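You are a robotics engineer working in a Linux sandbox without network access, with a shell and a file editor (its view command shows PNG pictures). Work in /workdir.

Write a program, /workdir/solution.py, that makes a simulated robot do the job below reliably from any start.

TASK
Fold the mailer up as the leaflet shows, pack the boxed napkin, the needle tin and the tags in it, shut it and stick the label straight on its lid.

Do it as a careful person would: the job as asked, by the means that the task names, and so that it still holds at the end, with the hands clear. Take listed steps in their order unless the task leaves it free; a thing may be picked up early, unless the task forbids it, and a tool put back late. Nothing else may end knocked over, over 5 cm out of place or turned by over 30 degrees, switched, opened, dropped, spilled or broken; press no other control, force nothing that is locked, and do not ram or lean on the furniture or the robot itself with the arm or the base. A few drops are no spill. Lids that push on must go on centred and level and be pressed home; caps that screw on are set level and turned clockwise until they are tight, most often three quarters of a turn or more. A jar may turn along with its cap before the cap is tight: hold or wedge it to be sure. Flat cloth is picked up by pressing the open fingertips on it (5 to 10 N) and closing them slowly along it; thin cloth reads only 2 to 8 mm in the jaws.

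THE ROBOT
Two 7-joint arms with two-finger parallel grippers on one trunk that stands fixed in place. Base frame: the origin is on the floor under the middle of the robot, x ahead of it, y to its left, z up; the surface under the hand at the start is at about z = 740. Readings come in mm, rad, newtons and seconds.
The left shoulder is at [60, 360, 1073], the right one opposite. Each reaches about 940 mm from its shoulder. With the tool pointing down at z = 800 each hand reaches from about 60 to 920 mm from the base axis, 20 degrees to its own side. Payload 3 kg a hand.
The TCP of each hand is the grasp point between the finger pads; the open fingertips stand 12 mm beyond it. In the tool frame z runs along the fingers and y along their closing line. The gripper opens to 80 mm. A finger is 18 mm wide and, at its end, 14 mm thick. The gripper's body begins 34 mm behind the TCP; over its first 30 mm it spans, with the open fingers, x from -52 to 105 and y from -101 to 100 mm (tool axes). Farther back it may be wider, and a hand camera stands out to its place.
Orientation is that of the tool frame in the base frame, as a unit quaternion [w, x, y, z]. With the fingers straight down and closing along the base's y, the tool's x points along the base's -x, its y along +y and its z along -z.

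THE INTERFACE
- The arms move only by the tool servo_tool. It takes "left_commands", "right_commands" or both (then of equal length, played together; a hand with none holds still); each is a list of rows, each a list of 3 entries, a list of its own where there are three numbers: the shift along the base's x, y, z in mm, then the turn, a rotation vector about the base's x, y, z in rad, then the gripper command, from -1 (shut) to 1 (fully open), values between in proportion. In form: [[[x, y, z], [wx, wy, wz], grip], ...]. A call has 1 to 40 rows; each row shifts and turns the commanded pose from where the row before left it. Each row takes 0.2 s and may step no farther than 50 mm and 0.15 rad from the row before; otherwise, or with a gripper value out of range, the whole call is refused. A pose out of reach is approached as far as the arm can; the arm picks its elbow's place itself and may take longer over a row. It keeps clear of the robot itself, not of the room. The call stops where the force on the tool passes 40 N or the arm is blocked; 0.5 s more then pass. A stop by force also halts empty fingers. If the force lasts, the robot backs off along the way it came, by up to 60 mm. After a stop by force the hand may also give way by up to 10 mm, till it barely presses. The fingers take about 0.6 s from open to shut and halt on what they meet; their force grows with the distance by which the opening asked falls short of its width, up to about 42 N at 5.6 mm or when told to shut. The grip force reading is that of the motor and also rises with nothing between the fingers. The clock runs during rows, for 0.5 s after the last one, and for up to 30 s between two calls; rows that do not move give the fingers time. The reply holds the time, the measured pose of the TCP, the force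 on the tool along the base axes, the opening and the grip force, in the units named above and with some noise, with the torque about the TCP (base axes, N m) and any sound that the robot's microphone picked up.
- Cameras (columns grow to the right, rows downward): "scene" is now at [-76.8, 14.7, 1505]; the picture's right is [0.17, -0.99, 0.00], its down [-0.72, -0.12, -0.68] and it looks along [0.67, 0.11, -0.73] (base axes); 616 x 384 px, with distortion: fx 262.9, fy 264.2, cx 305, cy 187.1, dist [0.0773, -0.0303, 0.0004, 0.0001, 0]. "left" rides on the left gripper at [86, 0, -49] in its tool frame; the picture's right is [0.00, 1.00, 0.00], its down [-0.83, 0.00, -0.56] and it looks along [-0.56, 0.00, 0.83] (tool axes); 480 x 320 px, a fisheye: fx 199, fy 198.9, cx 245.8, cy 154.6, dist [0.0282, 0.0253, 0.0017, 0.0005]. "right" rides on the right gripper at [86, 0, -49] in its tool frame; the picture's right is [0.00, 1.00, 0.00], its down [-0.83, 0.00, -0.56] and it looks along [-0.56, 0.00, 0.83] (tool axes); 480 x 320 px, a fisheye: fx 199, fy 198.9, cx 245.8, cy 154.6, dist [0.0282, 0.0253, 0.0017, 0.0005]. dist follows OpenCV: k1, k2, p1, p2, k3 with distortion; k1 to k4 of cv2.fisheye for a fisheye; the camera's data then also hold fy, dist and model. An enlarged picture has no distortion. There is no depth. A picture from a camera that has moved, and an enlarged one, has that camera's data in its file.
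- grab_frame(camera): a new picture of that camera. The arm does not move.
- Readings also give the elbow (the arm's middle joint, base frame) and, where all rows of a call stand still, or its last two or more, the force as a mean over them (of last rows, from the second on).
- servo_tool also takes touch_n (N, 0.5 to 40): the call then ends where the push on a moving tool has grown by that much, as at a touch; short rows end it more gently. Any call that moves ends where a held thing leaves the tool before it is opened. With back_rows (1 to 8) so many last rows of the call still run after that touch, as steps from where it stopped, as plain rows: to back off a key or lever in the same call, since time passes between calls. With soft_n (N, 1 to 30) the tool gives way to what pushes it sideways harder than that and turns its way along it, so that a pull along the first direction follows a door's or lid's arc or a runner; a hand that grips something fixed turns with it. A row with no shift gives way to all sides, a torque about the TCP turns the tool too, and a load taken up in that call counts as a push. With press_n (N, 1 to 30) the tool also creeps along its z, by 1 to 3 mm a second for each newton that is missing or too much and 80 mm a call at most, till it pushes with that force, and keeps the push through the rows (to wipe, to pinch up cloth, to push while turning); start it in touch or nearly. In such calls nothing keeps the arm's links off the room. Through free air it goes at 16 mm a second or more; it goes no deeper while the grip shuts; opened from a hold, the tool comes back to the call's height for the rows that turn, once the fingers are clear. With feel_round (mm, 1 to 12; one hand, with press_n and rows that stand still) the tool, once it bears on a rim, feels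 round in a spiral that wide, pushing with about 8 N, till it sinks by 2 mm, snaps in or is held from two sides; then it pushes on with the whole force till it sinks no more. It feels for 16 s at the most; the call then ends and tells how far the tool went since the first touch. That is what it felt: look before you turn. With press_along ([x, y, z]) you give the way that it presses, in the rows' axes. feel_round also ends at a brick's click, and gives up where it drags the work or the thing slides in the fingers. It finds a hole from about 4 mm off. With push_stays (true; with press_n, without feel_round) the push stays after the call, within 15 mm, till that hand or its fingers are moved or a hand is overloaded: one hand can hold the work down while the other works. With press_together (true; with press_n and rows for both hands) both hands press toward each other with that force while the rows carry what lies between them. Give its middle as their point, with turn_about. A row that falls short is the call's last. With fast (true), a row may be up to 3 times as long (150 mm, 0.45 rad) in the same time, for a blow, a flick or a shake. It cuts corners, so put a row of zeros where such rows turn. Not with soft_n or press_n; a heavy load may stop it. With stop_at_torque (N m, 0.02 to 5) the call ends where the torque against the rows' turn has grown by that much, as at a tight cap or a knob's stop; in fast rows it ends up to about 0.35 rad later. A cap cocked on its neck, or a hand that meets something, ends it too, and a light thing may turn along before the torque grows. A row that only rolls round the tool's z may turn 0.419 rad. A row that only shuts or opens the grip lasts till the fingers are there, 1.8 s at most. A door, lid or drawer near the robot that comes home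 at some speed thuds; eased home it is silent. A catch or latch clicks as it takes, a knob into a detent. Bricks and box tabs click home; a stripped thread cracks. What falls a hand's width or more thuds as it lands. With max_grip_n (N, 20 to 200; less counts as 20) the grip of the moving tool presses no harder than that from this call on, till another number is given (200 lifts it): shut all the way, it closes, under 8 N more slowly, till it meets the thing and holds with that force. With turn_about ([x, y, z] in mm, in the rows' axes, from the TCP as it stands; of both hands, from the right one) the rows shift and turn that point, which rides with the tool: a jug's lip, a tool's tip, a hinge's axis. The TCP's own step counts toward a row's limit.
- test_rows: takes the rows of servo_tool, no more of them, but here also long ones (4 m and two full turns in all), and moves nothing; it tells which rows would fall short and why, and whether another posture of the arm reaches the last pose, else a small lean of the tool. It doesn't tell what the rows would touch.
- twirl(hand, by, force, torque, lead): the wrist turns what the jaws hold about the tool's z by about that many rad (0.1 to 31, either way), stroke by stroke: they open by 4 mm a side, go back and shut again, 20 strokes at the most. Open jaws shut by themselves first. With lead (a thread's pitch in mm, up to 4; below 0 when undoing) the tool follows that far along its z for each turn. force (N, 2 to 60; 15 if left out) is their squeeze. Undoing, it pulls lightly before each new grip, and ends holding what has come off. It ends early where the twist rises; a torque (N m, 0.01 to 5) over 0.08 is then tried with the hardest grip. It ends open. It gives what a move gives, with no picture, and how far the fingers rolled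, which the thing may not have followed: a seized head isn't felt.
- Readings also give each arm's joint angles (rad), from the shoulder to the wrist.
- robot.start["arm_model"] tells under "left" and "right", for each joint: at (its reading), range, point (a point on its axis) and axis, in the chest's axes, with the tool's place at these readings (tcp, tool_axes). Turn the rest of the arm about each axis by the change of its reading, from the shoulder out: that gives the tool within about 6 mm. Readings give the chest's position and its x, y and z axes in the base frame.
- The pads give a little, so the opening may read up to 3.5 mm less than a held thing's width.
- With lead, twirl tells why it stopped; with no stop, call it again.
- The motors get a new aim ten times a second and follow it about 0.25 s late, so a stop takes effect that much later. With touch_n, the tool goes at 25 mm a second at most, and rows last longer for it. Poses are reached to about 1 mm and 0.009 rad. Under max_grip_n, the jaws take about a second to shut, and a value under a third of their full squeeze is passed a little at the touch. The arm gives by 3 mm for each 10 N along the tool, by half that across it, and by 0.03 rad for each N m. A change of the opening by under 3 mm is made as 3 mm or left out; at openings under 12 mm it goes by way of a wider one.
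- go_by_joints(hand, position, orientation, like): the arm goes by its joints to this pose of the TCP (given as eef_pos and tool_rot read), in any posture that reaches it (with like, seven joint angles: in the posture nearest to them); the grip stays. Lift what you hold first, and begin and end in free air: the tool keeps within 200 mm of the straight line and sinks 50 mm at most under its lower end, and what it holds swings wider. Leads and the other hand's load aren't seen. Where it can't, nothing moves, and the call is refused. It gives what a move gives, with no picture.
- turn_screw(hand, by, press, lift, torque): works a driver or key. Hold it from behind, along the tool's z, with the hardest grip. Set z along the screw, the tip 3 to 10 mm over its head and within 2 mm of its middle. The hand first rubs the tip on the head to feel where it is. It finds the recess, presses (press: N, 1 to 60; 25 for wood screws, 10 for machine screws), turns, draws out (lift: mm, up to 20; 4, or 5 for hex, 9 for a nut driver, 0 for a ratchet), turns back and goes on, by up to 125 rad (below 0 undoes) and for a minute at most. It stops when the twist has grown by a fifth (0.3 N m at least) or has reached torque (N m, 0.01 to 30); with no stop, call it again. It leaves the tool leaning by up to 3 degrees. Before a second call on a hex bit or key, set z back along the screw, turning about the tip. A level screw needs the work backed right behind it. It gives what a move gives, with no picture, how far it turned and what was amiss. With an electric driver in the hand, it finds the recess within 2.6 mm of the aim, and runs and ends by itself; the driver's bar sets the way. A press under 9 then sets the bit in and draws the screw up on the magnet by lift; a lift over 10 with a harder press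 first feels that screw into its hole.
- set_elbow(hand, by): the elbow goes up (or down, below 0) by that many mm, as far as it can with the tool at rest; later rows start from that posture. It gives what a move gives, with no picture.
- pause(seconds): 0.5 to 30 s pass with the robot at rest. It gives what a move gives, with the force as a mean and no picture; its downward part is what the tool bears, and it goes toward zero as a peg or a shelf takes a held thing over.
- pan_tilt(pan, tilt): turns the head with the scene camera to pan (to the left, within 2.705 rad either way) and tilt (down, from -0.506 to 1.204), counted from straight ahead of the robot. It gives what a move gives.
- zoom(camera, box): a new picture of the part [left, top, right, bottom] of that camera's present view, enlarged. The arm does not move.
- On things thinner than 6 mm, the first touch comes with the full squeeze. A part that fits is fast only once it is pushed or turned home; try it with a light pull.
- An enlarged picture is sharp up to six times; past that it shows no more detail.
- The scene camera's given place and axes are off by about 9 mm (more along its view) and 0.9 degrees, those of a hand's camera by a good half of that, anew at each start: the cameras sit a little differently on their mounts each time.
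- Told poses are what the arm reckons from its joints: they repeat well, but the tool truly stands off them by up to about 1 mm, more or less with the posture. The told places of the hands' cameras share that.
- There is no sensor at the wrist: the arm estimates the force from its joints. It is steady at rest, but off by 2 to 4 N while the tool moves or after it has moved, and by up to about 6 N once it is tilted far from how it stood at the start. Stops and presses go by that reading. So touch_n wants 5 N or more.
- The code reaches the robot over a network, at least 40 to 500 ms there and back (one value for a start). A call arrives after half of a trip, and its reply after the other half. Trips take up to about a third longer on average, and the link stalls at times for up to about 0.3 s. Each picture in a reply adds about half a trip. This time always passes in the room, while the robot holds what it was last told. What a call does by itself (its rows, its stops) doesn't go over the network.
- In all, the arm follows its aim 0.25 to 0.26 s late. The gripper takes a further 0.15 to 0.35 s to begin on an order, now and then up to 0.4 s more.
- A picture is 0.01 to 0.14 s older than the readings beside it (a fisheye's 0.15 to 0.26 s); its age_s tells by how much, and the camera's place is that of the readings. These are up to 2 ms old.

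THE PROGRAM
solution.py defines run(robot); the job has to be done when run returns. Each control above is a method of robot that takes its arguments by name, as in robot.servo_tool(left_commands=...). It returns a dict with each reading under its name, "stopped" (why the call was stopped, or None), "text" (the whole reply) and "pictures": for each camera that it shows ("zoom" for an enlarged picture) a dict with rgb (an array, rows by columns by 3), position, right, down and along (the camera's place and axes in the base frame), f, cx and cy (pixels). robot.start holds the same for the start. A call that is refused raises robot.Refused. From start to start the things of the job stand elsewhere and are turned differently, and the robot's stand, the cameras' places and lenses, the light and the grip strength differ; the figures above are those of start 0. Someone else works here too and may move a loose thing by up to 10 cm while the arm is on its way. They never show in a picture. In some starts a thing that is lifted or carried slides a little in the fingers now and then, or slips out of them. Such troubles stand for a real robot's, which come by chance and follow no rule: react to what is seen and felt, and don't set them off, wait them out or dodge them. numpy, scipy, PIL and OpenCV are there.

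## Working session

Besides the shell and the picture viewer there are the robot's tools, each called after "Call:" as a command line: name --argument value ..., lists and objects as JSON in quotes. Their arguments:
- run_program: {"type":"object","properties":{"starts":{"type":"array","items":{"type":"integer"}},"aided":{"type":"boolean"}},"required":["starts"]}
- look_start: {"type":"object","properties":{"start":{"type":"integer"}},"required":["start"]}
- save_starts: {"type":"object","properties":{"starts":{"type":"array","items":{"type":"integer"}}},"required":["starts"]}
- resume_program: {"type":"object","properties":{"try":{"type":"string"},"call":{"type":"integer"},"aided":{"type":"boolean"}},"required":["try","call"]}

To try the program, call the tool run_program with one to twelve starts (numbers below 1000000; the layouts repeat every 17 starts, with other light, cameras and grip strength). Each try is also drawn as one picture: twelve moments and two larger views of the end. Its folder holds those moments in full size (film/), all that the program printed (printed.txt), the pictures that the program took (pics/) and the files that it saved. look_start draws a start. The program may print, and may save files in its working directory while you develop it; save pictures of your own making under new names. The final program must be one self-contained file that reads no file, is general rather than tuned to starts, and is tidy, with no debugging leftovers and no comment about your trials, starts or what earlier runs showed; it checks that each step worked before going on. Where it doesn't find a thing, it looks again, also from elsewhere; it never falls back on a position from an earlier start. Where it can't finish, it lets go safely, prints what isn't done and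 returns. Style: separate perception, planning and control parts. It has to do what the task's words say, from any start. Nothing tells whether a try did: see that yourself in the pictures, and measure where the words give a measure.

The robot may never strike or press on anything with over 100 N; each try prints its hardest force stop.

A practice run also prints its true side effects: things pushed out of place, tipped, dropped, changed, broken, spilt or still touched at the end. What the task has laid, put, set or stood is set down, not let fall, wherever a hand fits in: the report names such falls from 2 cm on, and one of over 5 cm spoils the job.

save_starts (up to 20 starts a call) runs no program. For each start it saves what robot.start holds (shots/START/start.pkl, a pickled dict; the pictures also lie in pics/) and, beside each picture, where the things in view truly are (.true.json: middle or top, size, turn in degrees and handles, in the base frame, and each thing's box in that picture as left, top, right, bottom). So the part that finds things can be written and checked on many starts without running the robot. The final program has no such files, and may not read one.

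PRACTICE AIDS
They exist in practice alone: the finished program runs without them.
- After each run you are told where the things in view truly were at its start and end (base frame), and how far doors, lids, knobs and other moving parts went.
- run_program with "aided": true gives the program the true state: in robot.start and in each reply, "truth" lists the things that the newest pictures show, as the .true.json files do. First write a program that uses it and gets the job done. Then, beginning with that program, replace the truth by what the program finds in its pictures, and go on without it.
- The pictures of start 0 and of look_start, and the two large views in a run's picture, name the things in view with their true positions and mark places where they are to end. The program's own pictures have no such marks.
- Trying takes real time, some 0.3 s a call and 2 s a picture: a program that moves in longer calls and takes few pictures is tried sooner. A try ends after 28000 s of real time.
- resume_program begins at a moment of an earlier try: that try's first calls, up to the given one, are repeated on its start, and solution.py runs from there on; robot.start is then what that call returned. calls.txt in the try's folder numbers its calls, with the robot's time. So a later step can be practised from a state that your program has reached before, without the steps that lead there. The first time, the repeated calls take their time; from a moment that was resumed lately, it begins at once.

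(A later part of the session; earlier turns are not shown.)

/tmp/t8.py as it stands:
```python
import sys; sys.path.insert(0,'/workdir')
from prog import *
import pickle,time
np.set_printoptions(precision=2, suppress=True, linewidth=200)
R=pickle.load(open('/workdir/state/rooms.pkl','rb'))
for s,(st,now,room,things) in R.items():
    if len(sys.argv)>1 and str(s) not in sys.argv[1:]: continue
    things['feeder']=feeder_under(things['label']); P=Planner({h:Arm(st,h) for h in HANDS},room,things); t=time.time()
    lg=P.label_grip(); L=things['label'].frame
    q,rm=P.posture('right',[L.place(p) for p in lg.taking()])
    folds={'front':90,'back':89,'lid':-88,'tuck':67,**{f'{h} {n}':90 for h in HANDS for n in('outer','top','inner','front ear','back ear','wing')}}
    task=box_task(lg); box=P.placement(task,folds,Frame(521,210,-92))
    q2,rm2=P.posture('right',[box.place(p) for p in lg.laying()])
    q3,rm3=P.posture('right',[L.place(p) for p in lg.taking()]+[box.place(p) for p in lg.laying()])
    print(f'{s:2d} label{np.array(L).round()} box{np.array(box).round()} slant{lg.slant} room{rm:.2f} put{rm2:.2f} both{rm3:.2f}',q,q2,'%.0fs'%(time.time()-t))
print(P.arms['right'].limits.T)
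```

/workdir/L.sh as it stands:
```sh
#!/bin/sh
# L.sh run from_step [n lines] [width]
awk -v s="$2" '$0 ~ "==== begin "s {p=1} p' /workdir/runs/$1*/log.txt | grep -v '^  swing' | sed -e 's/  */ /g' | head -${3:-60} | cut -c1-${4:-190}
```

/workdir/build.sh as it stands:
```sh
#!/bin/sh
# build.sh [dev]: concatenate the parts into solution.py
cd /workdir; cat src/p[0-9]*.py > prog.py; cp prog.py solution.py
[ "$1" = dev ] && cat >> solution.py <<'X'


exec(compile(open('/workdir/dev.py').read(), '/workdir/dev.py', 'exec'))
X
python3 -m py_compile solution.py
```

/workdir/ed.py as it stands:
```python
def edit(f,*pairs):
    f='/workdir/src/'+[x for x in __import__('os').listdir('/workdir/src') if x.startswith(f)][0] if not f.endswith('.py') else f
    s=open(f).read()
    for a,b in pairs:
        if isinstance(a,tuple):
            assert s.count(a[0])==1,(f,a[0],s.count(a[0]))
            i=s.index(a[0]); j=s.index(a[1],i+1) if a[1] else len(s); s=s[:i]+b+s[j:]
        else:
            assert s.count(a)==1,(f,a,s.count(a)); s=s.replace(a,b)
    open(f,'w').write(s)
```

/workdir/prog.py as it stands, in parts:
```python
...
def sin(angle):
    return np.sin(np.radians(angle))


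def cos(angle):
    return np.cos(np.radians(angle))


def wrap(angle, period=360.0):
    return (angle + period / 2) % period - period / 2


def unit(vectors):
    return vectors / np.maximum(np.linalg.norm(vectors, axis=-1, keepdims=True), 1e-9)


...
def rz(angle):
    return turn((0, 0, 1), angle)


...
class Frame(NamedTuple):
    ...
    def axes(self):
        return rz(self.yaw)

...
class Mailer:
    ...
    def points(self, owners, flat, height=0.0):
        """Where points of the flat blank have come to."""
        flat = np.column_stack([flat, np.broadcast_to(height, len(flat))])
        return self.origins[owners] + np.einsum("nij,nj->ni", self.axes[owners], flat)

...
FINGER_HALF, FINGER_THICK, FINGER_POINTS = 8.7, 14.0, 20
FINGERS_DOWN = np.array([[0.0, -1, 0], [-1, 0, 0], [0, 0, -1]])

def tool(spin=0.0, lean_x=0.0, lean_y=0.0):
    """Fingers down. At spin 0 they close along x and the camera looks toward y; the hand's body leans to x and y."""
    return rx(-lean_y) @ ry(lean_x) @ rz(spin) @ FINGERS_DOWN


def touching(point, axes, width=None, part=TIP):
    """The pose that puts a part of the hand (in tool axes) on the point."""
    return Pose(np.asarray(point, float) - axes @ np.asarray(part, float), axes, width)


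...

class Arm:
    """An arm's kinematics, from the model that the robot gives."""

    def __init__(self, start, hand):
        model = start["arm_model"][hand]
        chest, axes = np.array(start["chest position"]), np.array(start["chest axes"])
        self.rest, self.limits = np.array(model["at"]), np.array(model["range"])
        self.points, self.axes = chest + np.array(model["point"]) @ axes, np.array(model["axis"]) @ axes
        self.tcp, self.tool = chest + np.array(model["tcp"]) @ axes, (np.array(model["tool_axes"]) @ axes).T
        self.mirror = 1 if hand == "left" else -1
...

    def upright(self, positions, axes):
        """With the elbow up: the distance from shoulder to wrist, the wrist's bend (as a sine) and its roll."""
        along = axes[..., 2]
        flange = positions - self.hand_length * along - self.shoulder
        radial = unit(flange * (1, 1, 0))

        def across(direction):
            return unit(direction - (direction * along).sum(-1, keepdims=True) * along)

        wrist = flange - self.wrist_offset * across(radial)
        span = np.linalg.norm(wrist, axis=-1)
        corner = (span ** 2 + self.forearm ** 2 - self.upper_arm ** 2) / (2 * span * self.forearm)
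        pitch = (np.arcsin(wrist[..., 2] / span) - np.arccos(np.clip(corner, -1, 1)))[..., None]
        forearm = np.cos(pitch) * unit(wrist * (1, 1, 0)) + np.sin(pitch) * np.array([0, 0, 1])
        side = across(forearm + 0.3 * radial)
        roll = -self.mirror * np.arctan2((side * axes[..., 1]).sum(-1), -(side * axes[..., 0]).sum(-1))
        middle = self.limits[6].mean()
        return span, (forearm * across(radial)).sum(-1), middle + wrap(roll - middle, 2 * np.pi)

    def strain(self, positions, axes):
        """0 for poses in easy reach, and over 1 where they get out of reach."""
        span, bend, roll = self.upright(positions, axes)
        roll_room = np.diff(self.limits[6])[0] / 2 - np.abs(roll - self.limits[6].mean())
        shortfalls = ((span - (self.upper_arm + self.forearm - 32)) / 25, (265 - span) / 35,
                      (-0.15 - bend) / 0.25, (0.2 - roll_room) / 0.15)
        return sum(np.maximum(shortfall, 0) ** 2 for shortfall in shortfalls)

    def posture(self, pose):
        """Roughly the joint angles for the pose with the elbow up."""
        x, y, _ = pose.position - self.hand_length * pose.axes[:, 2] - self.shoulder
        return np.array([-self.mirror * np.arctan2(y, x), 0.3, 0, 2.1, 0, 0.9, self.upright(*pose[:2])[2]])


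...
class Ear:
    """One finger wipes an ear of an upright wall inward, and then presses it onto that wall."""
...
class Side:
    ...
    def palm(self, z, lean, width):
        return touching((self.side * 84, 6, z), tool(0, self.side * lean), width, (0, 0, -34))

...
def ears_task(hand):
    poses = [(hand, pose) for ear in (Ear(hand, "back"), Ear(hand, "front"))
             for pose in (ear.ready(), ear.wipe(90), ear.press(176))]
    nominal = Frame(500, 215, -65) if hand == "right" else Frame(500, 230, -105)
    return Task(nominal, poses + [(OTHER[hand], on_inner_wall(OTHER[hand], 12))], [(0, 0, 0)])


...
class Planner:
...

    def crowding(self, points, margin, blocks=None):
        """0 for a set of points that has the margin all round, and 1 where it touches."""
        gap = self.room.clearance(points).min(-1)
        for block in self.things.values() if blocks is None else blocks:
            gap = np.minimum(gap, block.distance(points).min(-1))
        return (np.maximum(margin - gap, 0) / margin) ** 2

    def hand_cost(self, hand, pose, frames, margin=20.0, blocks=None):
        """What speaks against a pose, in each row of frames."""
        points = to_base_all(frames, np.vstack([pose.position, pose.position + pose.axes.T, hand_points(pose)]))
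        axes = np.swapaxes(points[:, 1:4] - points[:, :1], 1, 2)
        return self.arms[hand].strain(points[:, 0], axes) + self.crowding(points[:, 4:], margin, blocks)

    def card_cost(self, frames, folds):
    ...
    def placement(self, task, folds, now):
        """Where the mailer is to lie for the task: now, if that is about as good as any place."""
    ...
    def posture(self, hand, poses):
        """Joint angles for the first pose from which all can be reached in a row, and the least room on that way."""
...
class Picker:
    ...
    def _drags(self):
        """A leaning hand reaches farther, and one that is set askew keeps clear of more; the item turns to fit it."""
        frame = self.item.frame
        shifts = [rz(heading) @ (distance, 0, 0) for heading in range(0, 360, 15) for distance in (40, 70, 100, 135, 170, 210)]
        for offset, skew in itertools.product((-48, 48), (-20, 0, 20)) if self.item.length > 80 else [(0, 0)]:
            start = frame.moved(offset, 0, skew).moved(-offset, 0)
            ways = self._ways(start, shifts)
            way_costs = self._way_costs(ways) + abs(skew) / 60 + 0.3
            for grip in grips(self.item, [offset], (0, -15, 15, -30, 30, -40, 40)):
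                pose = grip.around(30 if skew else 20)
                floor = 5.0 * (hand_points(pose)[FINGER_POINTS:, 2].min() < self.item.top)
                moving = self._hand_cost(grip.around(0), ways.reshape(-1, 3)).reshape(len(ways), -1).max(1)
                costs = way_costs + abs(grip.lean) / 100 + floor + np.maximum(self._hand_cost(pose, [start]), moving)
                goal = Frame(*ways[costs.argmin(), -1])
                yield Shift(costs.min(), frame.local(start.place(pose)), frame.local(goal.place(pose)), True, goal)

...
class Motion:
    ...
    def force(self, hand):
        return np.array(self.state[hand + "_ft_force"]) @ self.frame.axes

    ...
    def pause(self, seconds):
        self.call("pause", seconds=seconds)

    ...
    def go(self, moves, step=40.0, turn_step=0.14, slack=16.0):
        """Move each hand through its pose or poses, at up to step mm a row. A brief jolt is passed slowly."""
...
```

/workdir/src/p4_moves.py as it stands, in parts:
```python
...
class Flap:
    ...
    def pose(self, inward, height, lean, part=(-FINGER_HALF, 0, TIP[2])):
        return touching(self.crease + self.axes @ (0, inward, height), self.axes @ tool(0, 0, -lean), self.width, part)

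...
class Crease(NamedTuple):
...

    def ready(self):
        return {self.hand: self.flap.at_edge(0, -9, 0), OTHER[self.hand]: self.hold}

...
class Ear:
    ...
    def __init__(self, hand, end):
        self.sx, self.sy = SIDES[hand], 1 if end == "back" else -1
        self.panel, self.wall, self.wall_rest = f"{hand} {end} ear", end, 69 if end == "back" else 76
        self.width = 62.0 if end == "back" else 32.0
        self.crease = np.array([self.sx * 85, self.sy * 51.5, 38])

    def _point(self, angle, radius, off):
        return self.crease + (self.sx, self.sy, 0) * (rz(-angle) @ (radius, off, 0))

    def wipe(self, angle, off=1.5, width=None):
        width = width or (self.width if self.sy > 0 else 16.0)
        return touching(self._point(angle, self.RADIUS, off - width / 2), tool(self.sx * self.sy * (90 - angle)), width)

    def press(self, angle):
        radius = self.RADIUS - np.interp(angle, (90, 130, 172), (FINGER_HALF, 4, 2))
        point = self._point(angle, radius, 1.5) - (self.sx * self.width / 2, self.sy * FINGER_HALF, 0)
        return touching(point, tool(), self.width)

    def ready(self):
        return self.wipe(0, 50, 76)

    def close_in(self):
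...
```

View /workdir/start0/pics/000_scene.png

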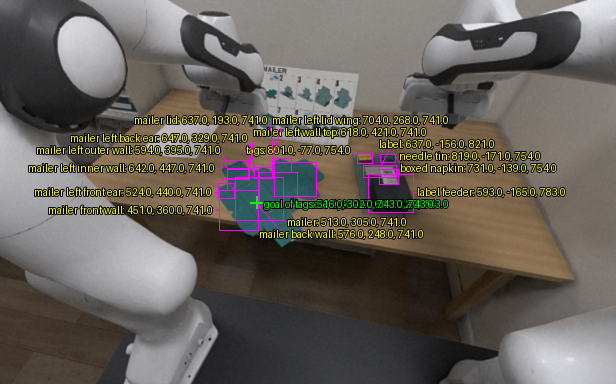

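```bash
cd /workdir && python3 - <<'E'
from ed import edit
edit('p3',
 (('''    def upright(self, positions, axes):''','''    def posture(self, pose):'''),
'''    def upright(self, positions, axes):
        """How the arm stands for the poses, with its elbow up."""
        along = axes[..., 2]
        flange = positions - self.hand_length * along - self.shoulder
        radial = unit(flange * (1, 1, 0))

        def across(direction):
            return unit(direction - (direction * along).sum(-1, keepdims=True) * along)

        wrist = flange - self.wrist_offset * across(radial)
        span = np.linalg.norm(wrist, axis=-1)
        corner = (span ** 2 + self.forearm ** 2 - self.upper_arm ** 2) / (2 * span * self.forearm)
        pitch = (np.arcsin(wrist[..., 2] / span) - np.arccos(np.clip(corner, -1, 1)))[..., None]
        forearm = np.cos(pitch) * unit(wrist * (1, 1, 0)) + np.sin(pitch) * np.array([0, 0, 1])
        side = across(forearm + 0.3 * radial)
        roll = -self.mirror * np.arctan2((side * axes[..., 1]).sum(-1), -(side * axes[..., 0]).sum(-1))
        middle = self.limits[6].mean()
        joint = self.shoulder + flange - self.wrist_offset * side
        return Stance(span, (forearm * across(radial)).sum(-1), middle + wrap(roll - middle, 2 * np.pi),
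                      np.stack([joint, joint + WRIST_BULGE * np.cross(side, along)], -2))

    def strain(self, positions, axes):
        """0 for poses in easy reach, and over 1 where they get out of reach."""
        span, bend, roll, _ = self.upright(positions, axes)
        roll_room = np.diff(self.limits[6])[0] / 2 - np.abs(roll - self.limits[6].mean())
        shortfalls = ((span - (self.upper_arm + self.forearm - 32)) / 25, (265 - span) / 35,
                      (-0.15 - bend) / 0.25, (0.2 - roll_room) / 0.15)
        return sum(np.maximum(shortfall, 0) ** 2 for shortfall in shortfalls)

'''),
 ('''self.upright(*pose[:2])[2]])''','''self.upright(*pose[:2]).roll])'''),
 ('''class Arm:
''','''class Stance(NamedTuple):
    """An arm's span from shoulder to wrist, its wrist's bend (as a sine) and roll, and the ends of the wrist's housing."""

    span: np.ndarray
    bend: np.ndarray
    roll: np.ndarray
    housing: np.ndarray


class Arm:
'''),
 ('''FINGERS_DOWN = ''','''WRIST_RADIUS, WRIST_BULGE = 58.0, 90.0
FINGERS_DOWN = '''))
edit('p5',
 ('''    def crowding(self, points, margin, blocks=None):
        """0 for a set of points that has the margin all round, and 1 where it touches."""''',
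  '''    def crowding(self, points, margin, blocks=None, radius=0.0):
        """0 for a set of points or balls that has the margin all round, and 1 where it touches."""'''),
 ('''(np.maximum(margin - gap, 0) / margin) ** 2''','''(np.maximum(margin + radius - gap, 0) / margin) ** 2'''),
 ('''        return self.arms[hand].strain(points[:, 0], axes) + self.crowding(points[:, 4:], margin, blocks)
''','''        housing = self.arms[hand].upright(points[:, 0], axes).housing
        return (self.arms[hand].strain(points[:, 0], axes) + self.crowding(points[:, 4:], margin, blocks)
                + self.crowding(housing, margin, blocks, WRIST_RADIUS))
'''),
 ('''itertools.product((-48, 48), (-20, 0, 20)) if self.item.length > 80 else [(0, 0)]:''','''itertools.product((-48, 48) if self.item.length > 80 else (0,), (-20, 0, 20)):'''))
edit('p4',
 (('''    def _point(self, angle, radius, off):''','''    def ready(self):
        return self.wipe'''),
'''    def _point(self, angle, radius, off):
        """The finger rises as the ear crosses the tab's slot, and lifts it so that it does not catch there."""
        height = np.interp(angle, (55, 115, 176), (32, 45, 38))
        return self.crease + (self.sx, self.sy, 0) * (rz(-angle) @ (radius, off, 0)) + (0, 0, height)

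    def wipe(self, angle, off=1.5, width=None):
        width = width or (self.width if self.sy > 0 else np.interp(angle, (60, 90), (16, self.width)))
        return touching(self._point(angle, self.RADIUS, off - width / 2), tool(self.sx * self.sy * (90 - angle)), width)

    def press(self, angle):
        radius = self.RADIUS - np.interp(angle, (90, 130, 172), (FINGER_HALF, 4, 2))
        point = self._point(angle, radius, 1.5) - (self.sx * self.width / 2, self.sy * FINGER_HALF, 0)
        return touching(point, tool(), self.width)

'''),
 ('''self.sy * 51.5, 38])''','''self.sy * 51.5, 0])'''))
E
sed -n '/^class Ear/,/^class Side/p' src/p4_moves.py
```

```text
class Ear:
    """One finger wipes an ear of an upright wall inward, and then presses it onto that wall."""

    RADIUS = 32.0

    def __init__(self, hand, end):
        self.sx, self.sy = SIDES[hand], 1 if end == "back" else -1
        self.panel, self.wall, self.wall_rest = f"{hand} {end} ear", end, 69 if end == "back" else 76
        self.width = 62.0 if end == "back" else 32.0
        self.crease = np.array([self.sx * 85, self.sy * 51.5, 0])

    def _point(self, angle, radius, off):
        """The finger rises as the ear crosses the tab's slot, and lifts it so that it does not catch there."""
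        height = np.interp(angle, (55, 115, 176), (32, 45, 38))
        return self.crease + (self.sx, self.sy, 0) * (rz(-angle) @ (radius, off, 0)) + (0, 0, height)

    def wipe(self, angle, off=1.5, width=None):
        width = width or (self.width if self.sy > 0 else np.interp(angle, (60, 90), (16, self.width)))
        return touching(self._point(angle, self.RADIUS, off - width / 2), tool(self.sx * self.sy * (90 - angle)), width)

    def press(self, angle):
        radius = self.RADIUS - np.interp(angle, (90, 130, 172), (FINGER_HALF, 4, 2))
        point = self._point(angle, radius, 1.5) - (self.sx * self.width / 2, self.sy * FINGER_HALF, 0)
        return touching(point, tool(), self.width)

    def ready(self):
        return self.wipe(0, 50, 76)

    def close_in(self):
        return [self.wipe(0, off, max(width, self.width)) for off, width in ((42, 68), (34, 62), (26, 46), (18, 32))] \
            + [self.wipe(0, 10), self.wipe(0)]

    def quarter(self):
        return [self.wipe(angle) for angle in range(10, 91, 10)]

    def over(self):
        return [self.press(90)] + [self.press(angle) for angle in range(90, 180, 8)] + [self.press(176).shifted(y=self.sy * 7)]

    def release(self):
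        return [self.press(angle) for angle in range(170, 89, -20)]


class Side:
```

```bash
cd /workdir && python3 - <<'E'
from ed import edit
edit('p7',
 ('''        goal = bench.planner.placement(ears_task(hand), self.folds, bench.mailer)
''','''        ears = [ear for ear in (Ear(hand, "back"), Ear(hand, "front"))
                if ear.panel not in self.done or self.folds[ear.panel] < 0]
        if not ears:
            return
        goal = bench.planner.placement(ears_task(hand), self.folds, bench.mailer)
'''),
 ('''        ears = Ear(hand, "back"), Ear(hand, "front")
''',''),
 ('''            if ear.panel in self.done and self.folds[ear.panel] > 0:
                continue
''',''),
 ('''        motion, clicks = self.motion, self.motion.clicks
        for lean''','''        motion = self.motion
        for lean'''),
 ('''            if motion.clicks > clicks and height < 61 or motion.force(hand)[2] > 28:
                break
            motion.go({hand: side.palm(height, -3, 8)}, step=1, slack=20)
''','''            if motion.force(hand)[2] < 27:
                motion.go({hand: side.palm(height, -3, 8)}, step=1, slack=20)
        motion.pause(3)
'''))
E
./build.sh dev; sed -i 's/^    q,rm=.*/    rm=0/; s/^    q2,rm2=.*/    rm2=0/' /tmp/t7.py; python3 /tmp/t7.py
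```

```text
 0 slant-55 room0.00 put0.00 | 22.1 push[84. -2. 22.]->[-11.  -2.] z[-0.   -0.21  0.98] 0.4 | 1.3 drag[ 0.  3. 25.]->[-28.  31.] z[0.   0.26 0.97] 0.5 | 4.1 drag[ 0.  3. 25.]->[28. 31.] z[-0.    0.26  0.97] 0.6 7s
 1 slant15 room0.00 put0.00 | 22.2 push[84. -2. 22.]->[-11.  -2.] z[-0.   -0.21  0.98] 0.4 4s
 2 slant15 room0.00 put0.00 | 22.7 push[84. -5. 23.]->[-11.  -5.] z[-0.   -0.41  0.91] 2.0 4s
 3 slant-45 room0.00 put0.00 | 23.4 push[84. -2. 22.]->[-11.  -2.] z[-0.   -0.21  0.98] 0.4 4s
 4 slant15 room0.00 put0.00 | 22.7 push[84. -2. 22.]->[-11.  -2.] z[-0.   -0.21  0.98] 0.4 3s
 5 slant0 room0.00 put0.00 | 22.4 push[84. -2. 22.]->[-11.  -2.] z[-0.   -0.21  0.98] 0.4 3s
 6 slant0 room0.00 put0.00 | 20.9 push[84. -5. 23.]->[-11.  -5.] z[-0.   -0.41  0.91] 0.6 3s
 7 slant15 room0.00 put0.00 | 22.9 push[84. -2. 22.]->[-11.  -2.] z[-0.   -0.21  0.98] 0.4 4s
 8 slant-45 room0.00 put0.00 | 23.1 push[84. -2. 22.]->[-11.  -2.] z[-0.   -0.21  0.98] 0.4 4s
 9 slant-55 room0.00 put0.00 | 22.1 drag[-51.  -1.  25.]->[-121.   -7.] z[-0.24 -0.09  0.97] 1.6 | 24.1 drag[-7.  3. 24.]->[-89.  60.] z[-0.6   0.22  0.77] 1.3 | 62.1 drag[-2.  6. 25.]->[-209.   42.] z[-0.17  0.47  0.87] 3.3 7s
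10 slant0 room0.00 put0.00 | 22.2 push[84. -5. 23.]->[-11.  -5.] z[-0.   -0.41  0.91] 0.6 3s
11 slant-15 room0.00 put0.00 | 22.8 push[84. -2. 22.]->[-11.  -2.] z[-0.   -0.21  0.98] 0.4 4s
12 slant0 room0.00 put0.00 | 22.7 push[84. -5. 23.]->[-11.  -5.] z[-0.   -0.41  0.91] 0.6 4s
13 slant0 room0.00 put0.00 | 22.9 push[84. -2. 22.]->[-11.  -2.] z[-0.   -0.21  0.98] 0.4 4s
14 slant-55 room0.00 put0.00 | 22.5 drag[-51.  -1.  25.]->[-121.   -7.] z[-0.24 -0.09  0.97] 1.6 | 4.7 drag[-3.  0. 25.]->[-43.   0.] z[-0.26 -0.    0.97] 0.5 5s
15 slant15 room0.00 put0.00 | 22.1 push[-84.  -2.  22.]->[11. -2.] z[-0.   -0.21  0.98] 0.5 4s
16 slant0 room0.00 put0.00 | 22.4 push[84. -2. 22.]->[-11.  -2.] z[-0.   -0.21  0.98] 0.4 4s
```

```bash
cd /workdir && cat > C.sh <<'E'
#!/bin/sh
# C.sh run: the call to resume at for each finished step
python3 - "$1" <<'P'
import sys,re,glob
d=glob.glob('/workdir/runs/'+sys.argv[1]+'*')[0]
calls=[l.split() for l in open(d+'/calls.txt') if re.match(r'\d+ ',l)]
o=[]
for l in open(d+'/log.txt'):
    m=re.match(r'== (\w+) t([\d.]+)',l)
    if m: o.append(m[1]+':'+min((c for c in calls if c[3]=='pause'),key=lambda c:abs(float(c[1])-float(m[2])))[0])
print(' '.join(o))
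P
E
chmod +x C.sh; ./C.sh 095_start9; ./C.sh 095_start0; ./C.sh 095_start10
```

```text
survey:32 left_inner_wall:91 right_inner_wall:129 wings:203 tuck_flap:256 front_and_back:333 right_ears:376 left_ears:418 left_side:491 right_side:542 place_box:562 napkin:625 needle_tin:672
survey:32 left_inner_wall:91 right_inner_wall:129 wings:187 tuck_flap:241 front_and_back:317
survey:32 left_inner_wall:91 right_inner_wall:130 wings:204 tuck_flap:257 front_and_back:325 right_ears:367 left_ears:409 left_side:494 right_side:552 place_box:572 napkin:622 needle_tin:652 tags:683 lid:721 lay_label:757 press_label:782
```

Call:
resume_program --try "095_start9" --call 672 --aided true

```text
start 9: the program ran to its end; ended at 1494 s after 133 calls; force stops 0; side effects: om label is still touched; om label does not stay where it was left; picture: runs/096_start9/film.png
truly, at the start (base frame, mm): mailer middle [664.0, 215.0, 741.0], turned -65.0 degrees; boxed napkin middle [817.0, -197.0, 754.0], turned 78.0 degrees; mailer inside top [667.0, 217.0, 743.0], turned -65.0 degrees; needle tin middle [884.0, -262.0, 754.0], turned 71.0 degrees; tags middle [906.0, -169.0, 754.0], turned 80.0 degrees; label middle [724.0, -175.0, 821.0], turned 76.0 degrees; mailer front wall middle [588.0, 179.0, 741.0], turned to 0.0 degrees (shut 90.0, open 0.0); mailer left front ear middle [543.0, 277.0, 741.0], turned to -0.0 degrees (shut 90.0, open 0.0); label feeder middle [680.0, -164.0, 783.0], turned 76.0 degrees; mailer left outer wall middle [612.0, 325.0, 741.0], turned to -0.0 degrees (shut 90.0, open 0.0); mailer right front ear middle [635.0, 83.0, 741.0], turned to -0.0 degrees (shut 90.0, open 0.0); mailer left wall top middle [596.0, 357.0, 741.0], turned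 to -0.0 degrees (shut 90.0, open 0.0); mailer left inner wall middle [581.0, 389.0, 741.0], turned to -0.0 degrees (shut 90.0, open 0.0); mailer back wall middle [740.0, 251.0, 741.0], turned to -0.0 degrees (shut 90.0, open 0.0); mailer right outer wall middle [715.0, 106.0, 741.0], turned to -0.0 degrees (shut 90.0, open 0.0); mailer left back ear middle [692.0, 348.0, 741.0], turned to 0.0 degrees (shut 90.0, open 0.0)
truly, at the end (base frame, mm): mailer middle [589.0, 201.0, 741.0], turned -71.0 degrees; label middle [462.0, -324.0, 996.0], turned 180.0 degrees; label feeder middle [680.0, -164.0, 783.0], turned 76.0 degrees; mailer left wall top middle [561.0, 282.0, 807.0], turned to 80.4 degrees (shut 90.0, open 0.0); mailer left outer wall middle [560.0, 285.0, 774.0], turned to 89.6 degrees (shut 90.0, open 0.0); mailer left inner wall middle [562.0, 278.0, 776.0], turned to 98.9 degrees (shut 90.0, open 0.0); mailer left lid wing middle [565.0, 274.0, 782.0], turned to 90.9 degrees (shut 90.0, open 0.0)
truly, parts that move: mailer front wall turns from 90 (shut) to 0 (open) degrees: 0 at the start, -0.2 to 150.7 on the way, 89.7 at the end; mailer left front ear turns from 90 (shut) to 0 (open) degrees: -0 at the start, -37.3 to 161.2 on the way, 89.5 at the end; mailer left outer wall turns from 90 (shut) to 0 (open) degrees: -0 at the start, -2.2 to 90.5 on the way, 89.6 at the end; mailer right front ear turns from 90 (shut) to 0 (open) degrees: -0 at the start, -37.3 to 160.2 on the way, 89.7 at the end; mailer left wall top turns from 90 (shut) to 0 (open) degrees: -0 at the start, -1.1 to 83.6 on the way, 80.4 at the end; mailer left inner wall turns from 90 (shut) to 0 (open) degrees: -0 at the start, -25.8 to 154.5 on the way, 98.9 at the end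; mailer back wall turns from 90 (shut) to 0 (open) degrees: -0 at the start, -0.1 to 150 on the way, 90.2 at the end; mailer right outer wall turns from 90 (shut) to 0 (open) degrees: -0 at the start, -2.3 to 90.5 on the way, 89.7 at the end
Trying to lay the label on the lid: go_by_joints was refused: it found no way there; nothing moved.
Trying to lay the label on the lid: go_by_joints was refused: it found no way there; nothing moved.
Trying to lay the label on the lid: go_by_joints was refused: it found no way there; nothing moved.
Trying to lay the label on the lid: go_by_joints was refused: it found no way there; nothing moved.
FAILED lay_label
end r233 F90 B90 L90 T89 lo90 lt80 li99 lfe90 lbe90 lw91 ro90 rt79 ri100 rfe90 rbe90 rw94  napkin(3,1,11)y1.0 le tin(1,0,27)y0.0 tags(-1,-1,43)y0.0
```

Call:
resume_program --try "095_start0" --call 317 --aided true

```text
start 0: the program ran to its end; ended at 1283 s after 369 calls; force stops 2, the hardest at 44 N; side effects: none; picture: runs/097_start0/film.png
truly, at the start (base frame, mm): mailer middle [513.0, 305.0, 741.0], turned -132.0 degrees; boxed napkin middle [731.0, -139.0, 754.0], turned 103.0 degrees; mailer inside top [516.0, 302.0, 743.0], turned -132.0 degrees; needle tin middle [819.0, -171.0, 754.0], turned 96.0 degrees; tags middle [801.0, -77.0, 754.0], turned 105.0 degrees; label middle [637.0, -156.0, 821.0], turned 101.0 degrees; mailer left outer wall middle [594.0, 395.0, 741.0], turned to -0.0 degrees (shut 90.0, open 0.0); mailer left back ear middle [647.0, 329.0, 741.0], turned to 0.0 degrees (shut 90.0, open 0.0); mailer left wall top middle [618.0, 421.0, 741.0], turned to -0.0 degrees (shut 90.0, open 0.0); mailer left front ear middle [524.0, 440.0, 741.0], turned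 to -0.0 degrees (shut 90.0, open 0.0); mailer left inner wall middle [642.0, 447.0, 741.0], turned to -0.0 degrees (shut 90.0, open 0.0); mailer back wall middle [576.0, 248.0, 741.0], turned to -0.0 degrees (shut 90.0, open 0.0); label feeder middle [593.0, -165.0, 783.0], turned 101.0 degrees; mailer front wall middle [451.0, 360.0, 741.0], turned to 0.0 degrees (shut 90.0, open 0.0); mailer left lid wing middle [704.0, 268.0, 741.0], turned to 0.0 degrees (shut 90.0, open 0.0); mailer lid middle [637.0, 193.0, 741.0], turned to -0.0 degrees (shut 90.0, open 0.0)
truly, at the end (base frame, mm): mailer middle [528.0, 210.0, 741.0], turned -91.0 degrees; boxed napkin middle [731.0, -139.0, 754.0], turned 103.0 degrees; mailer inside top [532.0, 209.0, 743.0], turned -91.0 degrees; needle tin middle [819.0, -171.0, 754.0], turned 96.0 degrees; tags middle [801.0, -77.0, 754.0], turned 105.0 degrees; label middle [637.0, -156.0, 821.0], turned 101.0 degrees; label feeder middle [593.0, -165.0, 783.0], turned 101.0 degrees; mailer left wall top middle [530.0, 295.0, 807.0], turned to 78.3 degrees (shut 90.0, open 0.0); mailer left outer wall middle [530.0, 298.0, 774.0], turned to 89.7 degrees (shut 90.0, open 0.0); mailer left inner wall middle [530.0, 291.0, 776.0], turned to 100.9 degrees (shut 90.0, open 0.0); mailer left back ear middle [560.0, 294.0, 773.0], turned to 89.5 degrees (shut 90.0, open 0.0); mailer left lid wing middle [631.0, 284.0, 833.0], turned to 90.7 degrees (shut 90.0, open 0.0); order board middle [687.0, -147.0, 743.0], turned 101.0 degrees; mailer front wall middle [477.0, 211.0, 774.0], turned to 90.5 degrees (shut 90.0, open 0.0)
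truly, parts that move: mailer left outer wall turns from 90 (shut) to 0 (open) degrees: -0 at the start, -3.4 to 90.5 on the way, 89.7 at the end; mailer left back ear turns from 90 (shut) to 0 (open) degrees: 0 at the start, -44.4 to 150.9 on the way, 89.5 at the end; mailer left wall top turns from 90 (shut) to 0 (open) degrees: -0 at the start, -0.3 to 82.5 on the way, 78.3 at the end; mailer left front ear turns from 90 (shut) to 0 (open) degrees: -0 at the start, -40.5 to 161.2 on the way, 89.5 at the end; mailer left inner wall turns from 90 (shut) to 0 (open) degrees: -0 at the start, -26.9 to 154.4 on the way, 100.9 at the end; mailer back wall turns from 90 (shut) to 0 (open) degrees: -0 at the start, -0.1 to 152.2 on the way, 89 at the end; mailer front wall turns from 90 (shut) to 0 (open) degrees: 0 at the start, 0 to 151.5 on the way, 90.5 at the end; mailer left lid wing turns from 90 (shut) to 0 (open) degrees: 0 at the start, 0 to 168.9 on the way, 90.7 at the end
Trying to lock the right wall: the tab has not clicked.
Trying to lock the right wall: the tab has not clicked.
Trying to lock the right wall: the tab has not clicked.
Trying to lock the right wall: a move was stopped: stopped in row 30 (right hand): the force on the tool passed its limit at 44 N (the readings are from after the stop); the commanded pose is now the measured one.
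FAILED right_side
end r1057 F90 B89 L-86 T66 lo90 lt78 li101 lfe90 lbe90 lw91 ro50 rt52 ri51 rfe97 rbe93 rw91
```

```bash
cd /workdir; grep -E "^== " runs/097_start0/log.txt | cut -c1-150; ./L.sh 097_start0 right_side 200 170 | grep -E "_draw|_press_tab|_roll_in|^==|_raise|_side|TROUBLE" | sed -e 's/lo90.*lfe90//' -e 's/lbe[0-9]*//' | head -48
```

```text
== right_ears t659.9 r129 (507,206,-63) F73 B69 lt4 li87 lfe-20 lbe-22 ri87 rfe98 rbe93 
== left_ears t752.3 r239 (502,233,-105) F73 B66 li87 lfe95 lbe89 rt2 ri88 rfe97 rbe92 
== left_side t888.9 r470 (529,209,-91) F91 L-89 lo90 lt80 li99 lfe90 lbe90 lw91 rfe97 rbe92 
==== begin right_side
 _side:1959 t904 l at(-49,-59,45) lag(-1,0,0) F(-1,-3,0) w50 | F91   rt2 ri88 rbe92
 _side:1960 t906 l at(-48,-51,46) lag(0,0,0) F(-2,-3,-1) w3 | F91   rt2 ri88 rbe92
 _side:1962 t909 l at(-48,-51,46) lag(0,0,3) F(-3,-2,5) w3 | F91   rt2 ri88 rbe92
 _raise_wall:1915 t912 r at(160,22,38) lag(0,0,0) F(1,1,1) w50 | F91   rt2 ri88 rbe92
 _raise_wall:1917 t917 r at(150,22,77) lag(0,0,1) F(2,2,-1) w3 | F91   ro32 rt3 ri55 rbe92
 _raise_wall:1918 t921 r at(109,22,105) lag(1,0,0) F(2,0,-1) w3 | F91   ro88 ri-28 rbe92
 _raise_wall:1921 t932 r at(131,22,97) lag(0,0,1) F(0,1,1) w3 | F91   ro55 rt5 ri29 rbe92
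 _raise_wall:1922 t935 r at(131,22,146) lag(0,0,1) F(1,1,1) w40 | F91 B88   rt5 ri13 rw95
 _roll_in:1932 t937 r at(210,6,99) lag(0,0,1) F(2,1,2) w62 | F91 B88   ro26 rt7 ri49
 _roll_in:1933 t943 r at(77,6,78) lag(0,0,0) F(2,1,2) w62 | F91  ro81 rt11 ri84 rfe97 rbe92
 _roll_in:1934 t948 r at(68,6,30) lag(0,0,1) F(4,3,3) w45 | F91  ro90 rt12 ri125 rfe97 rbe93
 ! _roll_in:1936 ['stopped in row 8 (right hand): the held thing left the tool; the commanded pose is now the measured one']
 STOP _roll_in:1936 stopped in row 8 (right hand): the held thing left the tool; the comma
 _roll_in:1936 t954 r at(83,6,29) lag(1,0,0) F(0,2,3) w16 | F91  ro90 rt43 ri126 rfe90 rbe90
 _press_tab:1942 t955 r at(86,6,29) lag(1,0,0) F(0,-1,1) w9 | F91  ro90 rt55 ri124 rfe90 rbe90
 _press_tab:1943 t957 r at(86,6,29) lag(1,0,0) F(0,0,0) w9 | F91  ro90 rt58 ri122 rfe90 rbe90
 _press_tab:1946 t958 r at(86,6,28) lag(1,0,-1) F(0,1,0) w9 | F91  ro90 rt59 ri120 rfe90 rbe90
 _press_tab:1949 t961 r at(87,7,28) lag(0,1,4) F(2,0,7) w9 | F91  ro90 rt60 ri119 rfe90 rbe90
 _press_tab:1949 t962 r at(86,7,28) lag(0,1,7) F(5,-3,13) w9 | F91  ro90 rt60 ri119 rfe90 rbe90
 _press_tab:1949 t964 r at(86,7,25) lag(0,1,7) F(4,-1,16) w9 | F91  ro90 rt61 ri119 rfe90 rbe90
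 _press_tab:1949 t965 r at(87,8,24) lag(0,2,9) F(4,-2,18) w9 | F91  ro90 rt61 ri119 rfe90 rbe90
 _press_tab:1949 t966 r at(87,8,24) lag(0,2,12) F(6,-4,22) w9 | F91  ro90 rt62 ri118 rfe90 rbe90
 _press_tab:1949 t968 r at(86,8,24) lag(0,2,14) F(7,-5,27) w10 | F91  ro90 rt64 ri116 rfe90 rbe90
 _press_tab:1951 t973 r at(86,8,24) lag(1,1,0) F(-1,2,1) w9 | F91  ro90 rt66 ri114 rfe90 rbe90
 _press_tab:1942 t976 r at(86,7,29) lag(1,1,-1) F(3,2,0) w9 | F91  ro90 rt63 ri117 rfe90 rbe90
 _press_tab:1943 t977 r at(86,7,29) lag(1,1,0) F(2,3,0) w9 | F91  ro90 rt62 ri117 rfe90 rbe90
 _press_tab:1946 t979 r at(87,7,29) lag(1,1,0) F(1,2,0) w9 | F91  ro90 rt61 ri119 rfe90 rbe90
 _press_tab:1949 t981 r at(87,7,26) lag(1,1,2) F(2,1,2) w9 | F91  ro90 rt61 ri119 rfe90 rbe90
 _press_tab:1949 t983 r at(87,7,24) lag(1,1,3) F(4,1,5) w9 | F91  ro90 rt61 ri119 rfe90 rbe90
 _press_tab:1949 t984 r at(87,8,24) lag(1,2,6) F(4,0,10) w9 | F91  ro90 rt61 ri119 rfe90 rbe90
 _press_tab:1949 t985 r at(87,8,24) lag(0,2,9) F(7,-2,16) w9 | F91  ro90 rt61 ri119 rfe90 rbe90
 _press_tab:1949 t987 r at(87,8,24) lag(0,2,12) F(10,-4,22) w10 | F91  ro90 rt62 ri118 rfe90 rbe90
 _press_tab:1949 t988 r at(87,8,24) lag(0,2,14) F(11,-6,25) w10 | F91  ro90 rt64 ri116 rfe90 rbe90
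 _press_tab:1951 t994 r at(86,7,24) lag(1,1,0) F(2,1,1) w9 | F91  ro90 rt65 ri115 rfe90 rbe90
 _side:1982 t997 r at(87,7,104) lag(0,1,0) F(1,2,1) w26 | F91   rt37 ri66 rfe89 rbe90
 TROUBLE ('the tab has not clicked',) ['perform:2279', 'right_side:1995', '_side:1985'] F91 B88 L-89 T67   lw91 ro52 rt37 ri66 rfe89 rbe90 rw95
 _side:1959 t1040 l at(-49,-59,44) lag(-1,0,-1) F(-1,-3,-1) w50 | F91   ro52 rt37 ri66 rbe90
 _side:1960 t1042 l at(-49,-51,46) lag(-1,0,0) F(1,-3,-1) w3 | F90   ro51 rt37 ri65 rbe90
 _side:1962 t1045 l at(-48,-51,46) lag(0,-1,3) F(1,-6,9) w3 | F91   ro51 rt37 ri65 rbe90
 _roll_in:1930 t1057 r at(69,5,30) lag(1,-1,0) F(2,2,1) w45 | F91  ro88 rt46 ri92 rfe90 rbe90
 _roll_in:1936 t1059 r at(83,4,30) lag(0,-2,1) F(0,1,0) w14 | F91  ro90 rt52 ri120 rfe90 rbe90
 _press_tab:1942 t1061 r at(86,5,30) lag(0,-1,1) F(0,2,2) w9 | F91  ro90 rt58 ri122 rfe90 rbe90
 _press_tab:1943 t1062 r at(86,5,30) lag(0,-1,1) F(-1,1,2) w9 | F91  ro90 rt58 ri121 rfe90 rbe90
 _press_tab:1946 t1064 r at(86,5,30) lag(0,-1,1) F(0,2,3) w9 | F91  ro90 rt60 ri120 rfe90 rbe90
 _press_tab:1949 t1066 r at(86,5,30) lag(0,-1,5) F(2,-1,10) w9 | F91  ro90 rt61 ri119 rfe90 rbe90
 _press_tab:1949 t1067 r at(86,6,27) lag(0,-1,6) F(2,1,11) w10 | F91  ro90 rt61 ri119 rfe90 rbe90
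 _press_tab:1949 t1068 r at(86,6,25) lag(0,0,7) F(2,0,12) w10 | F91  ro90 rt61 ri119 rfe90 rbe90
```

```bash
cd /workdir && awk '/==== begin lay_label/{p=1} p' runs/096_start9/log.txt | sed -e 's/  */ /g' -e 's/| .*//' | grep -vE "LIKE|approach" | head -40 | cut -c1-200
```

```text
==== begin lay_label
 swing hover:1514 l t1425 (420,560,1032) [-0.5 -0.4 0. 2.6 0. 0.9 -0.5]
 swing hover:1514 r t1428 (662,-175,1002) [ 0.3 0.3 -0. 1.8 0. 1. 0.3]
 hover:1516 t1429 r at(662,-175,251) lag(-1,-1,1) F(1,0,1) w80 
 FIND _spot:1604 label (723,-175,77) score 0.82 err[-0.1 -1.1] yaw-0.6 z81 0.0s
 FIND _spot:1605 label (723,-175,76) score 0.82 err[-0.1 -1.1] yaw-0.5 z81 0.0s
 FIND _spot:1606 label (723,-175,76) score 0.82 err[-0.1 -1.1] yaw-0.5 z81 0.0s
 swing hover:1514 r t1433 (723,-175,927) [ 0.3 0.6 -0. 1.6 0. 0.9 0.3]
 hover:1516 t1435 r at(0,0,176) lag(0,0,0) F(-1,-1,2) w36 
 FIND still_there:1632 label (723,-175,76) score 0.80 err[-0. -1.1] yaw0.1 z81 0.0s
 _take_label:2161 t1439 r at(0,0,220) lag(0,0,0) F(0,-1,1) w36 
 swing _swing:2152 r t1442 (789,-208,953) [ 0.3 1.1 -0.7 1. 1.7 1.9 1.9]
 _take_label:2163 t1445 r at(-7,-62,82) lag(0,0,0) F(0,0,2) w36 
 _take_label:2164 t1447 r at(-6,-27,81) lag(1,0,0) F(-2,-1,3) w36 
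 _take_label:2165 t1455 r at(-5,-28,89) lag(1,-1,4) F(-2,-1,10) w6 
 ! _take_label:2166 ['stopped in row 5 (right hand): the held thing left the tool; the commanded pose is now the measured one']
 STOP _take_label:2166 stopped in row 5 (right hand): the held thing left the tool; the comma
 _take_label:2166 t1461 r at(-7,-23,103) lag(0,0,0) F(-1,-1,2) w0 
 _take_label:2168 t1464 r at(-7,-16,148) lag(0,1,0) F(0,-1,2) w0 
 _take_label:2169 t1466 r at(-6,-17,208) lag(0,0,0) F(-1,1,2) w0 
 _line_up:2176 t1467 r at(414,5,227) lag(0,0,0) F(-1,1,2) w0 
 TROUBLE ('go_by_joints was refused: it found no way there; nothing moved',) ['perform:2279', 'lay_label:2198', '_line_up:2177', '_swing:2152', 'swing:1436', 'call:1317'] F90 B90 L90 T89 lo90 lt80 li9
 TROUBLE ('go_by_joints was refused: it found no way there; nothing moved',) ['lay_label:2198', '_line_up:2177', '_swing:2152', 'swing:1443', 'swing:1436', 'call:1317'] F90 B90 L90 T89 lo90 lt80 li99 
 swing _swing:2152 r t1469 (701,-98,1032) [ 0.5 0.9 -0.5 0.9 0.9 1.9 1.5]
 TROUBLE ('go_by_joints was refused: it found no way there; nothing moved',) ['_line_up:2177', '_swing:2152', 'swing:1443', 'swing:1444', 'swing:1436', 'call:1317'] F90 B90 L90 T89 lo90 lt80 li99 lfe9
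 withdraw:1701 t1471 l at(-397,-36,280) lag(-1,-1,0) F(-2,0,-2) w0 r at(313,-3,283) lag(0,0,0) F(1,-1,2) w0 
 TROUBLE ('go_by_joints was refused: it found no way there; nothing moved',) ['perform:2279', 'lay_label:2198', '_line_up:2177', '_swing:2152', 'swing:1436', 'call:1317'] F90 B90 L90 T89 lo90 lt80 li9
 TROUBLE ('go_by_joints was refused: it found no way there; nothing moved',) ['lay_label:2198', '_line_up:2177', '_swing:2152', 'swing:1443', 'swing:1436', 'call:1317'] F90 B90 L90 T89 lo90 lt80 li99 
 TROUBLE ('go_by_joints was refused: it found no way there; nothing moved',) ['_line_up:2177', '_swing:2152', 'swing:1443', 'swing:1443', 'swing:1436', 'call:1317'] F90 B90 L90 T89 lo90 lt80 li99 lfe9
 withdraw:1701 t1473 l at(-398,-37,280) lag(-1,-1,0) F(0,0,-1) w0 r at(313,-3,283) lag(0,0,0) F(1,-1,2) w0 
 TROUBLE ('go_by_joints was refused: it found no way there; nothing moved',) ['perform:2279', 'lay_label:2198', '_line_up:2177', '_swing:2152', 'swing:1436', 'call:1317'] F90 B90 L90 T89 lo90 lt80 li9
 TROUBLE ('go_by_joints was refused: it found no way there; nothing moved',) ['lay_label:2198', '_line_up:2177', '_swing:2152', 'swing:1443', 'swing:1436', 'call:1317'] F90 B90 L90 T89 lo90 lt80 li99 
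 TROUBLE ('go_by_joints was refused: it found no way there; nothing moved',) ['_line_up:2177', '_swing:2152', 'swing:1443', 'swing:1443', 'swing:1436', 'call:1317'] F90 B90 L90 T89 lo90 lt80 li99 lfe9
 withdraw:1701 t1475 l at(-399,-38,280) lag(-1,-1,0) F(0,0,-1) w0 r at(313,-3,283) lag(0,0,0) F(1,-1,2) w0 
 TROUBLE ('go_by_joints was refused: it found no way there; nothing moved',) ['perform:2279', 'lay_label:2198', '_line_up:2177', '_swing:2152', 'swing:1436', 'call:1317'] F90 B90 L90 T89 lo90 lt80 li9
 TROUBLE ('go_by_joints was refused: it found no way there; nothing moved',) ['lay_label:2198', '_line_up:2177', '_swing:2152', 'swing:1443', 'swing:1436', 'call:1317'] F90 B90 L90 T89 lo90 lt80 li99 
 TROUBLE ('go_by_joints was refused: it found no way there; nothing moved',) ['_line_up:2177', '_swing:2152', 'swing:1443', 'swing:1443', 'swing:1436', 'call:1317'] F90 B90 L90 T89 lo90 lt80 li99 lfe9
FAILED lay_label
 withdraw:1701 t1477 l at(-401,-38,280) lag(-1,-1,0) F(0,2,-2) w0 r at(313,-3,283) lag(0,0,0) F(1,-1,2) w0 
 swing put_back:1716 r t1479 (746,-197,998) [ 0.4 0.9 -0.7 1.3 1.6 1.9 1.8]
```

```bash
cd /workdir && python3 /tmp/t8.py 2>&1 | cut -c1-200
```

```text
 0 label[ 637. -156.  101.] box[540. 200. -65.] slant-55 room0.15 put0.46 both-1.00 [-0.12  1.06  0.32  0.96  0.68  1.82  1.88] [ 1.15  0.87 -0.05  1.23 -1.08  1.53 -0.12] 2s
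 1 label[ 592. -125.  -54.] box[482. 208. -87.] slant15 room0.53 put0.82 both0.29 [-1.27  0.32  1.58  2.5   2.08  0.37 -1.  ] [ 1.28  0.39 -0.33  2.   -1.83  0.46 -2.24] 2s
 2 label[ 698. -204.  177.] box[521 210 -92] slant15 room0.58 put0.84 both0.58 [ 0.61  0.75 -0.03  1.4  -0.93  1.52 -2.32] [ 0.98  0.43 -0.04  1.92 -1.77  0.57 -2.34] 2s
 3 label[ 616. -290.   67.] box[540. 200. -75.] slant-45 room0.40 put0.51 both-1.00 [ 0.4   0.87 -0.87  1.54  1.37  1.99  1.68] [ 1.13  0.82 -0.04  1.28 -1.05  1.47  0.02] 2s
 4 label[ 509. -193.  112.] box[473. 192. -92.] slant15 room0.41 put0.91 both0.41 [ 0.75  0.91 -0.47  1.15 -0.01  2.13 -1.85] [ 1.13  0.34 -0.13  2.07 -1.76  0.61 -2.27] 2s
 5 label[ 583. -275. -141.] box[506. 200. -90.] slant0 room0.62 put0.83 both0.62 [-0.28  0.16  0.87  2.41 -1.39  1.2   0.88] [ 1.07  0.45 -0.03  1.91 -1.5   0.84  0.62] 2s
 6 label[ 602. -222. -175.] box[521 210 -92] slant0 room0.76 put0.79 both0.76 [ 0.67  0.56 -0.03  1.71 -0.81  1.6   0.86] [ 1.06  0.5  -0.02  1.83 -1.46  0.87  0.58] 2s
 7 label[ 784. -159.  -24.] box[521 210 -92] slant15 room0.61 put0.84 both0.19 [-0.02  0.64 -0.01  1.6   1.19  1.18 -0.42] [ 0.98  0.43 -0.04  1.92 -1.77  0.57 -2.34] 2s
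 8 label[ 588. -150.   97.] box[549. 200. -78.] slant-45 room0.40 put0.44 both-1.00 [ 0.49  0.99 -0.7   1.18  1.23  2.11  1.67] [ 1.33  0.9  -0.37  1.22 -0.8   1.41 -0.07] 2s
 9 label[ 724. -175.   76.] box[598. 200. -70.] slant-55 room0.15 put0.12 both-1.00 [ 0.34  1.17 -0.81  0.99  1.75  1.93  1.92] [ 1.43  1.26 -0.89  0.86 -0.31  1.44 -0.44] 2s
10 label[ 521. -334. -175.] box[482. 225. -87.] slant0 room0.75 put0.82 both0.74 [-0.2   0.31  0.78  2.21 -1.04  1.58  1.04] [ 1.11  0.46 -0.03  1.89 -1.5   0.84  0.61] 1s
11 label[ 654. -288.  -90.] box[521 210 -92] slant-15 room0.44 put0.69 both0.44 [ 0.27  0.02 -0.07  2.5  -2.23  0.55  0.85] [ 1.11  0.62 -0.01  1.63 -1.2   1.15  0.4 ] 2s
12 label[ 621. -300.  178.] box[521 210 -92] slant0 room0.76 put0.79 both0.76 [ 0.52  0.55 -0.02  1.72 -0.83  1.58  0.85] [ 1.06  0.5  -0.02  1.83 -1.46  0.87  0.58] 2s
13 label[ 636. -304. -110.] box[521 210 -92] slant0 room0.48 put0.79 both0.48 [ 0.55 -0.01 -0.31  2.55 -2.15  0.61  0.99] [ 1.06  0.5  -0.02  1.83 -1.46  0.87  0.58] 2s
14 label[739. -62.  19.] box[549. 191. -70.] slant-55 room0.56 put0.37 both0.06 [-0.34  0.63  0.71  1.81  2.05  0.31  1.38] [ 1.41  0.99 -0.53  1.14 -0.69  1.46 -0.23] 2s
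15 label[ 626. -119.  -11.] box[506. 200. -90.] slant15 room0.87 put0.85 both0.27 [ 0.05  0.37 -0.03  2.03  1.14  1.25 -0.62] [ 1.25  0.41 -0.33  1.97 -1.78  0.47 -2.27] 2s
16 label[ 575. -170. -115.] box[473. 217. -85.] slant0 room0.51 put0.84 both0.51 [ 1.74  0.04 -1.07  2.53 -1.61  0.85  0.87] [ 1.11  0.43 -0.03  1.94 -1.54  0.81  0.63] 2s
[[-2.86 -1.73 -2.86  0.1  -2.86 -0.58 -3.65]
 [ 2.86  1.73  2.86  3.04  2.86  3.12  2.08]]
```

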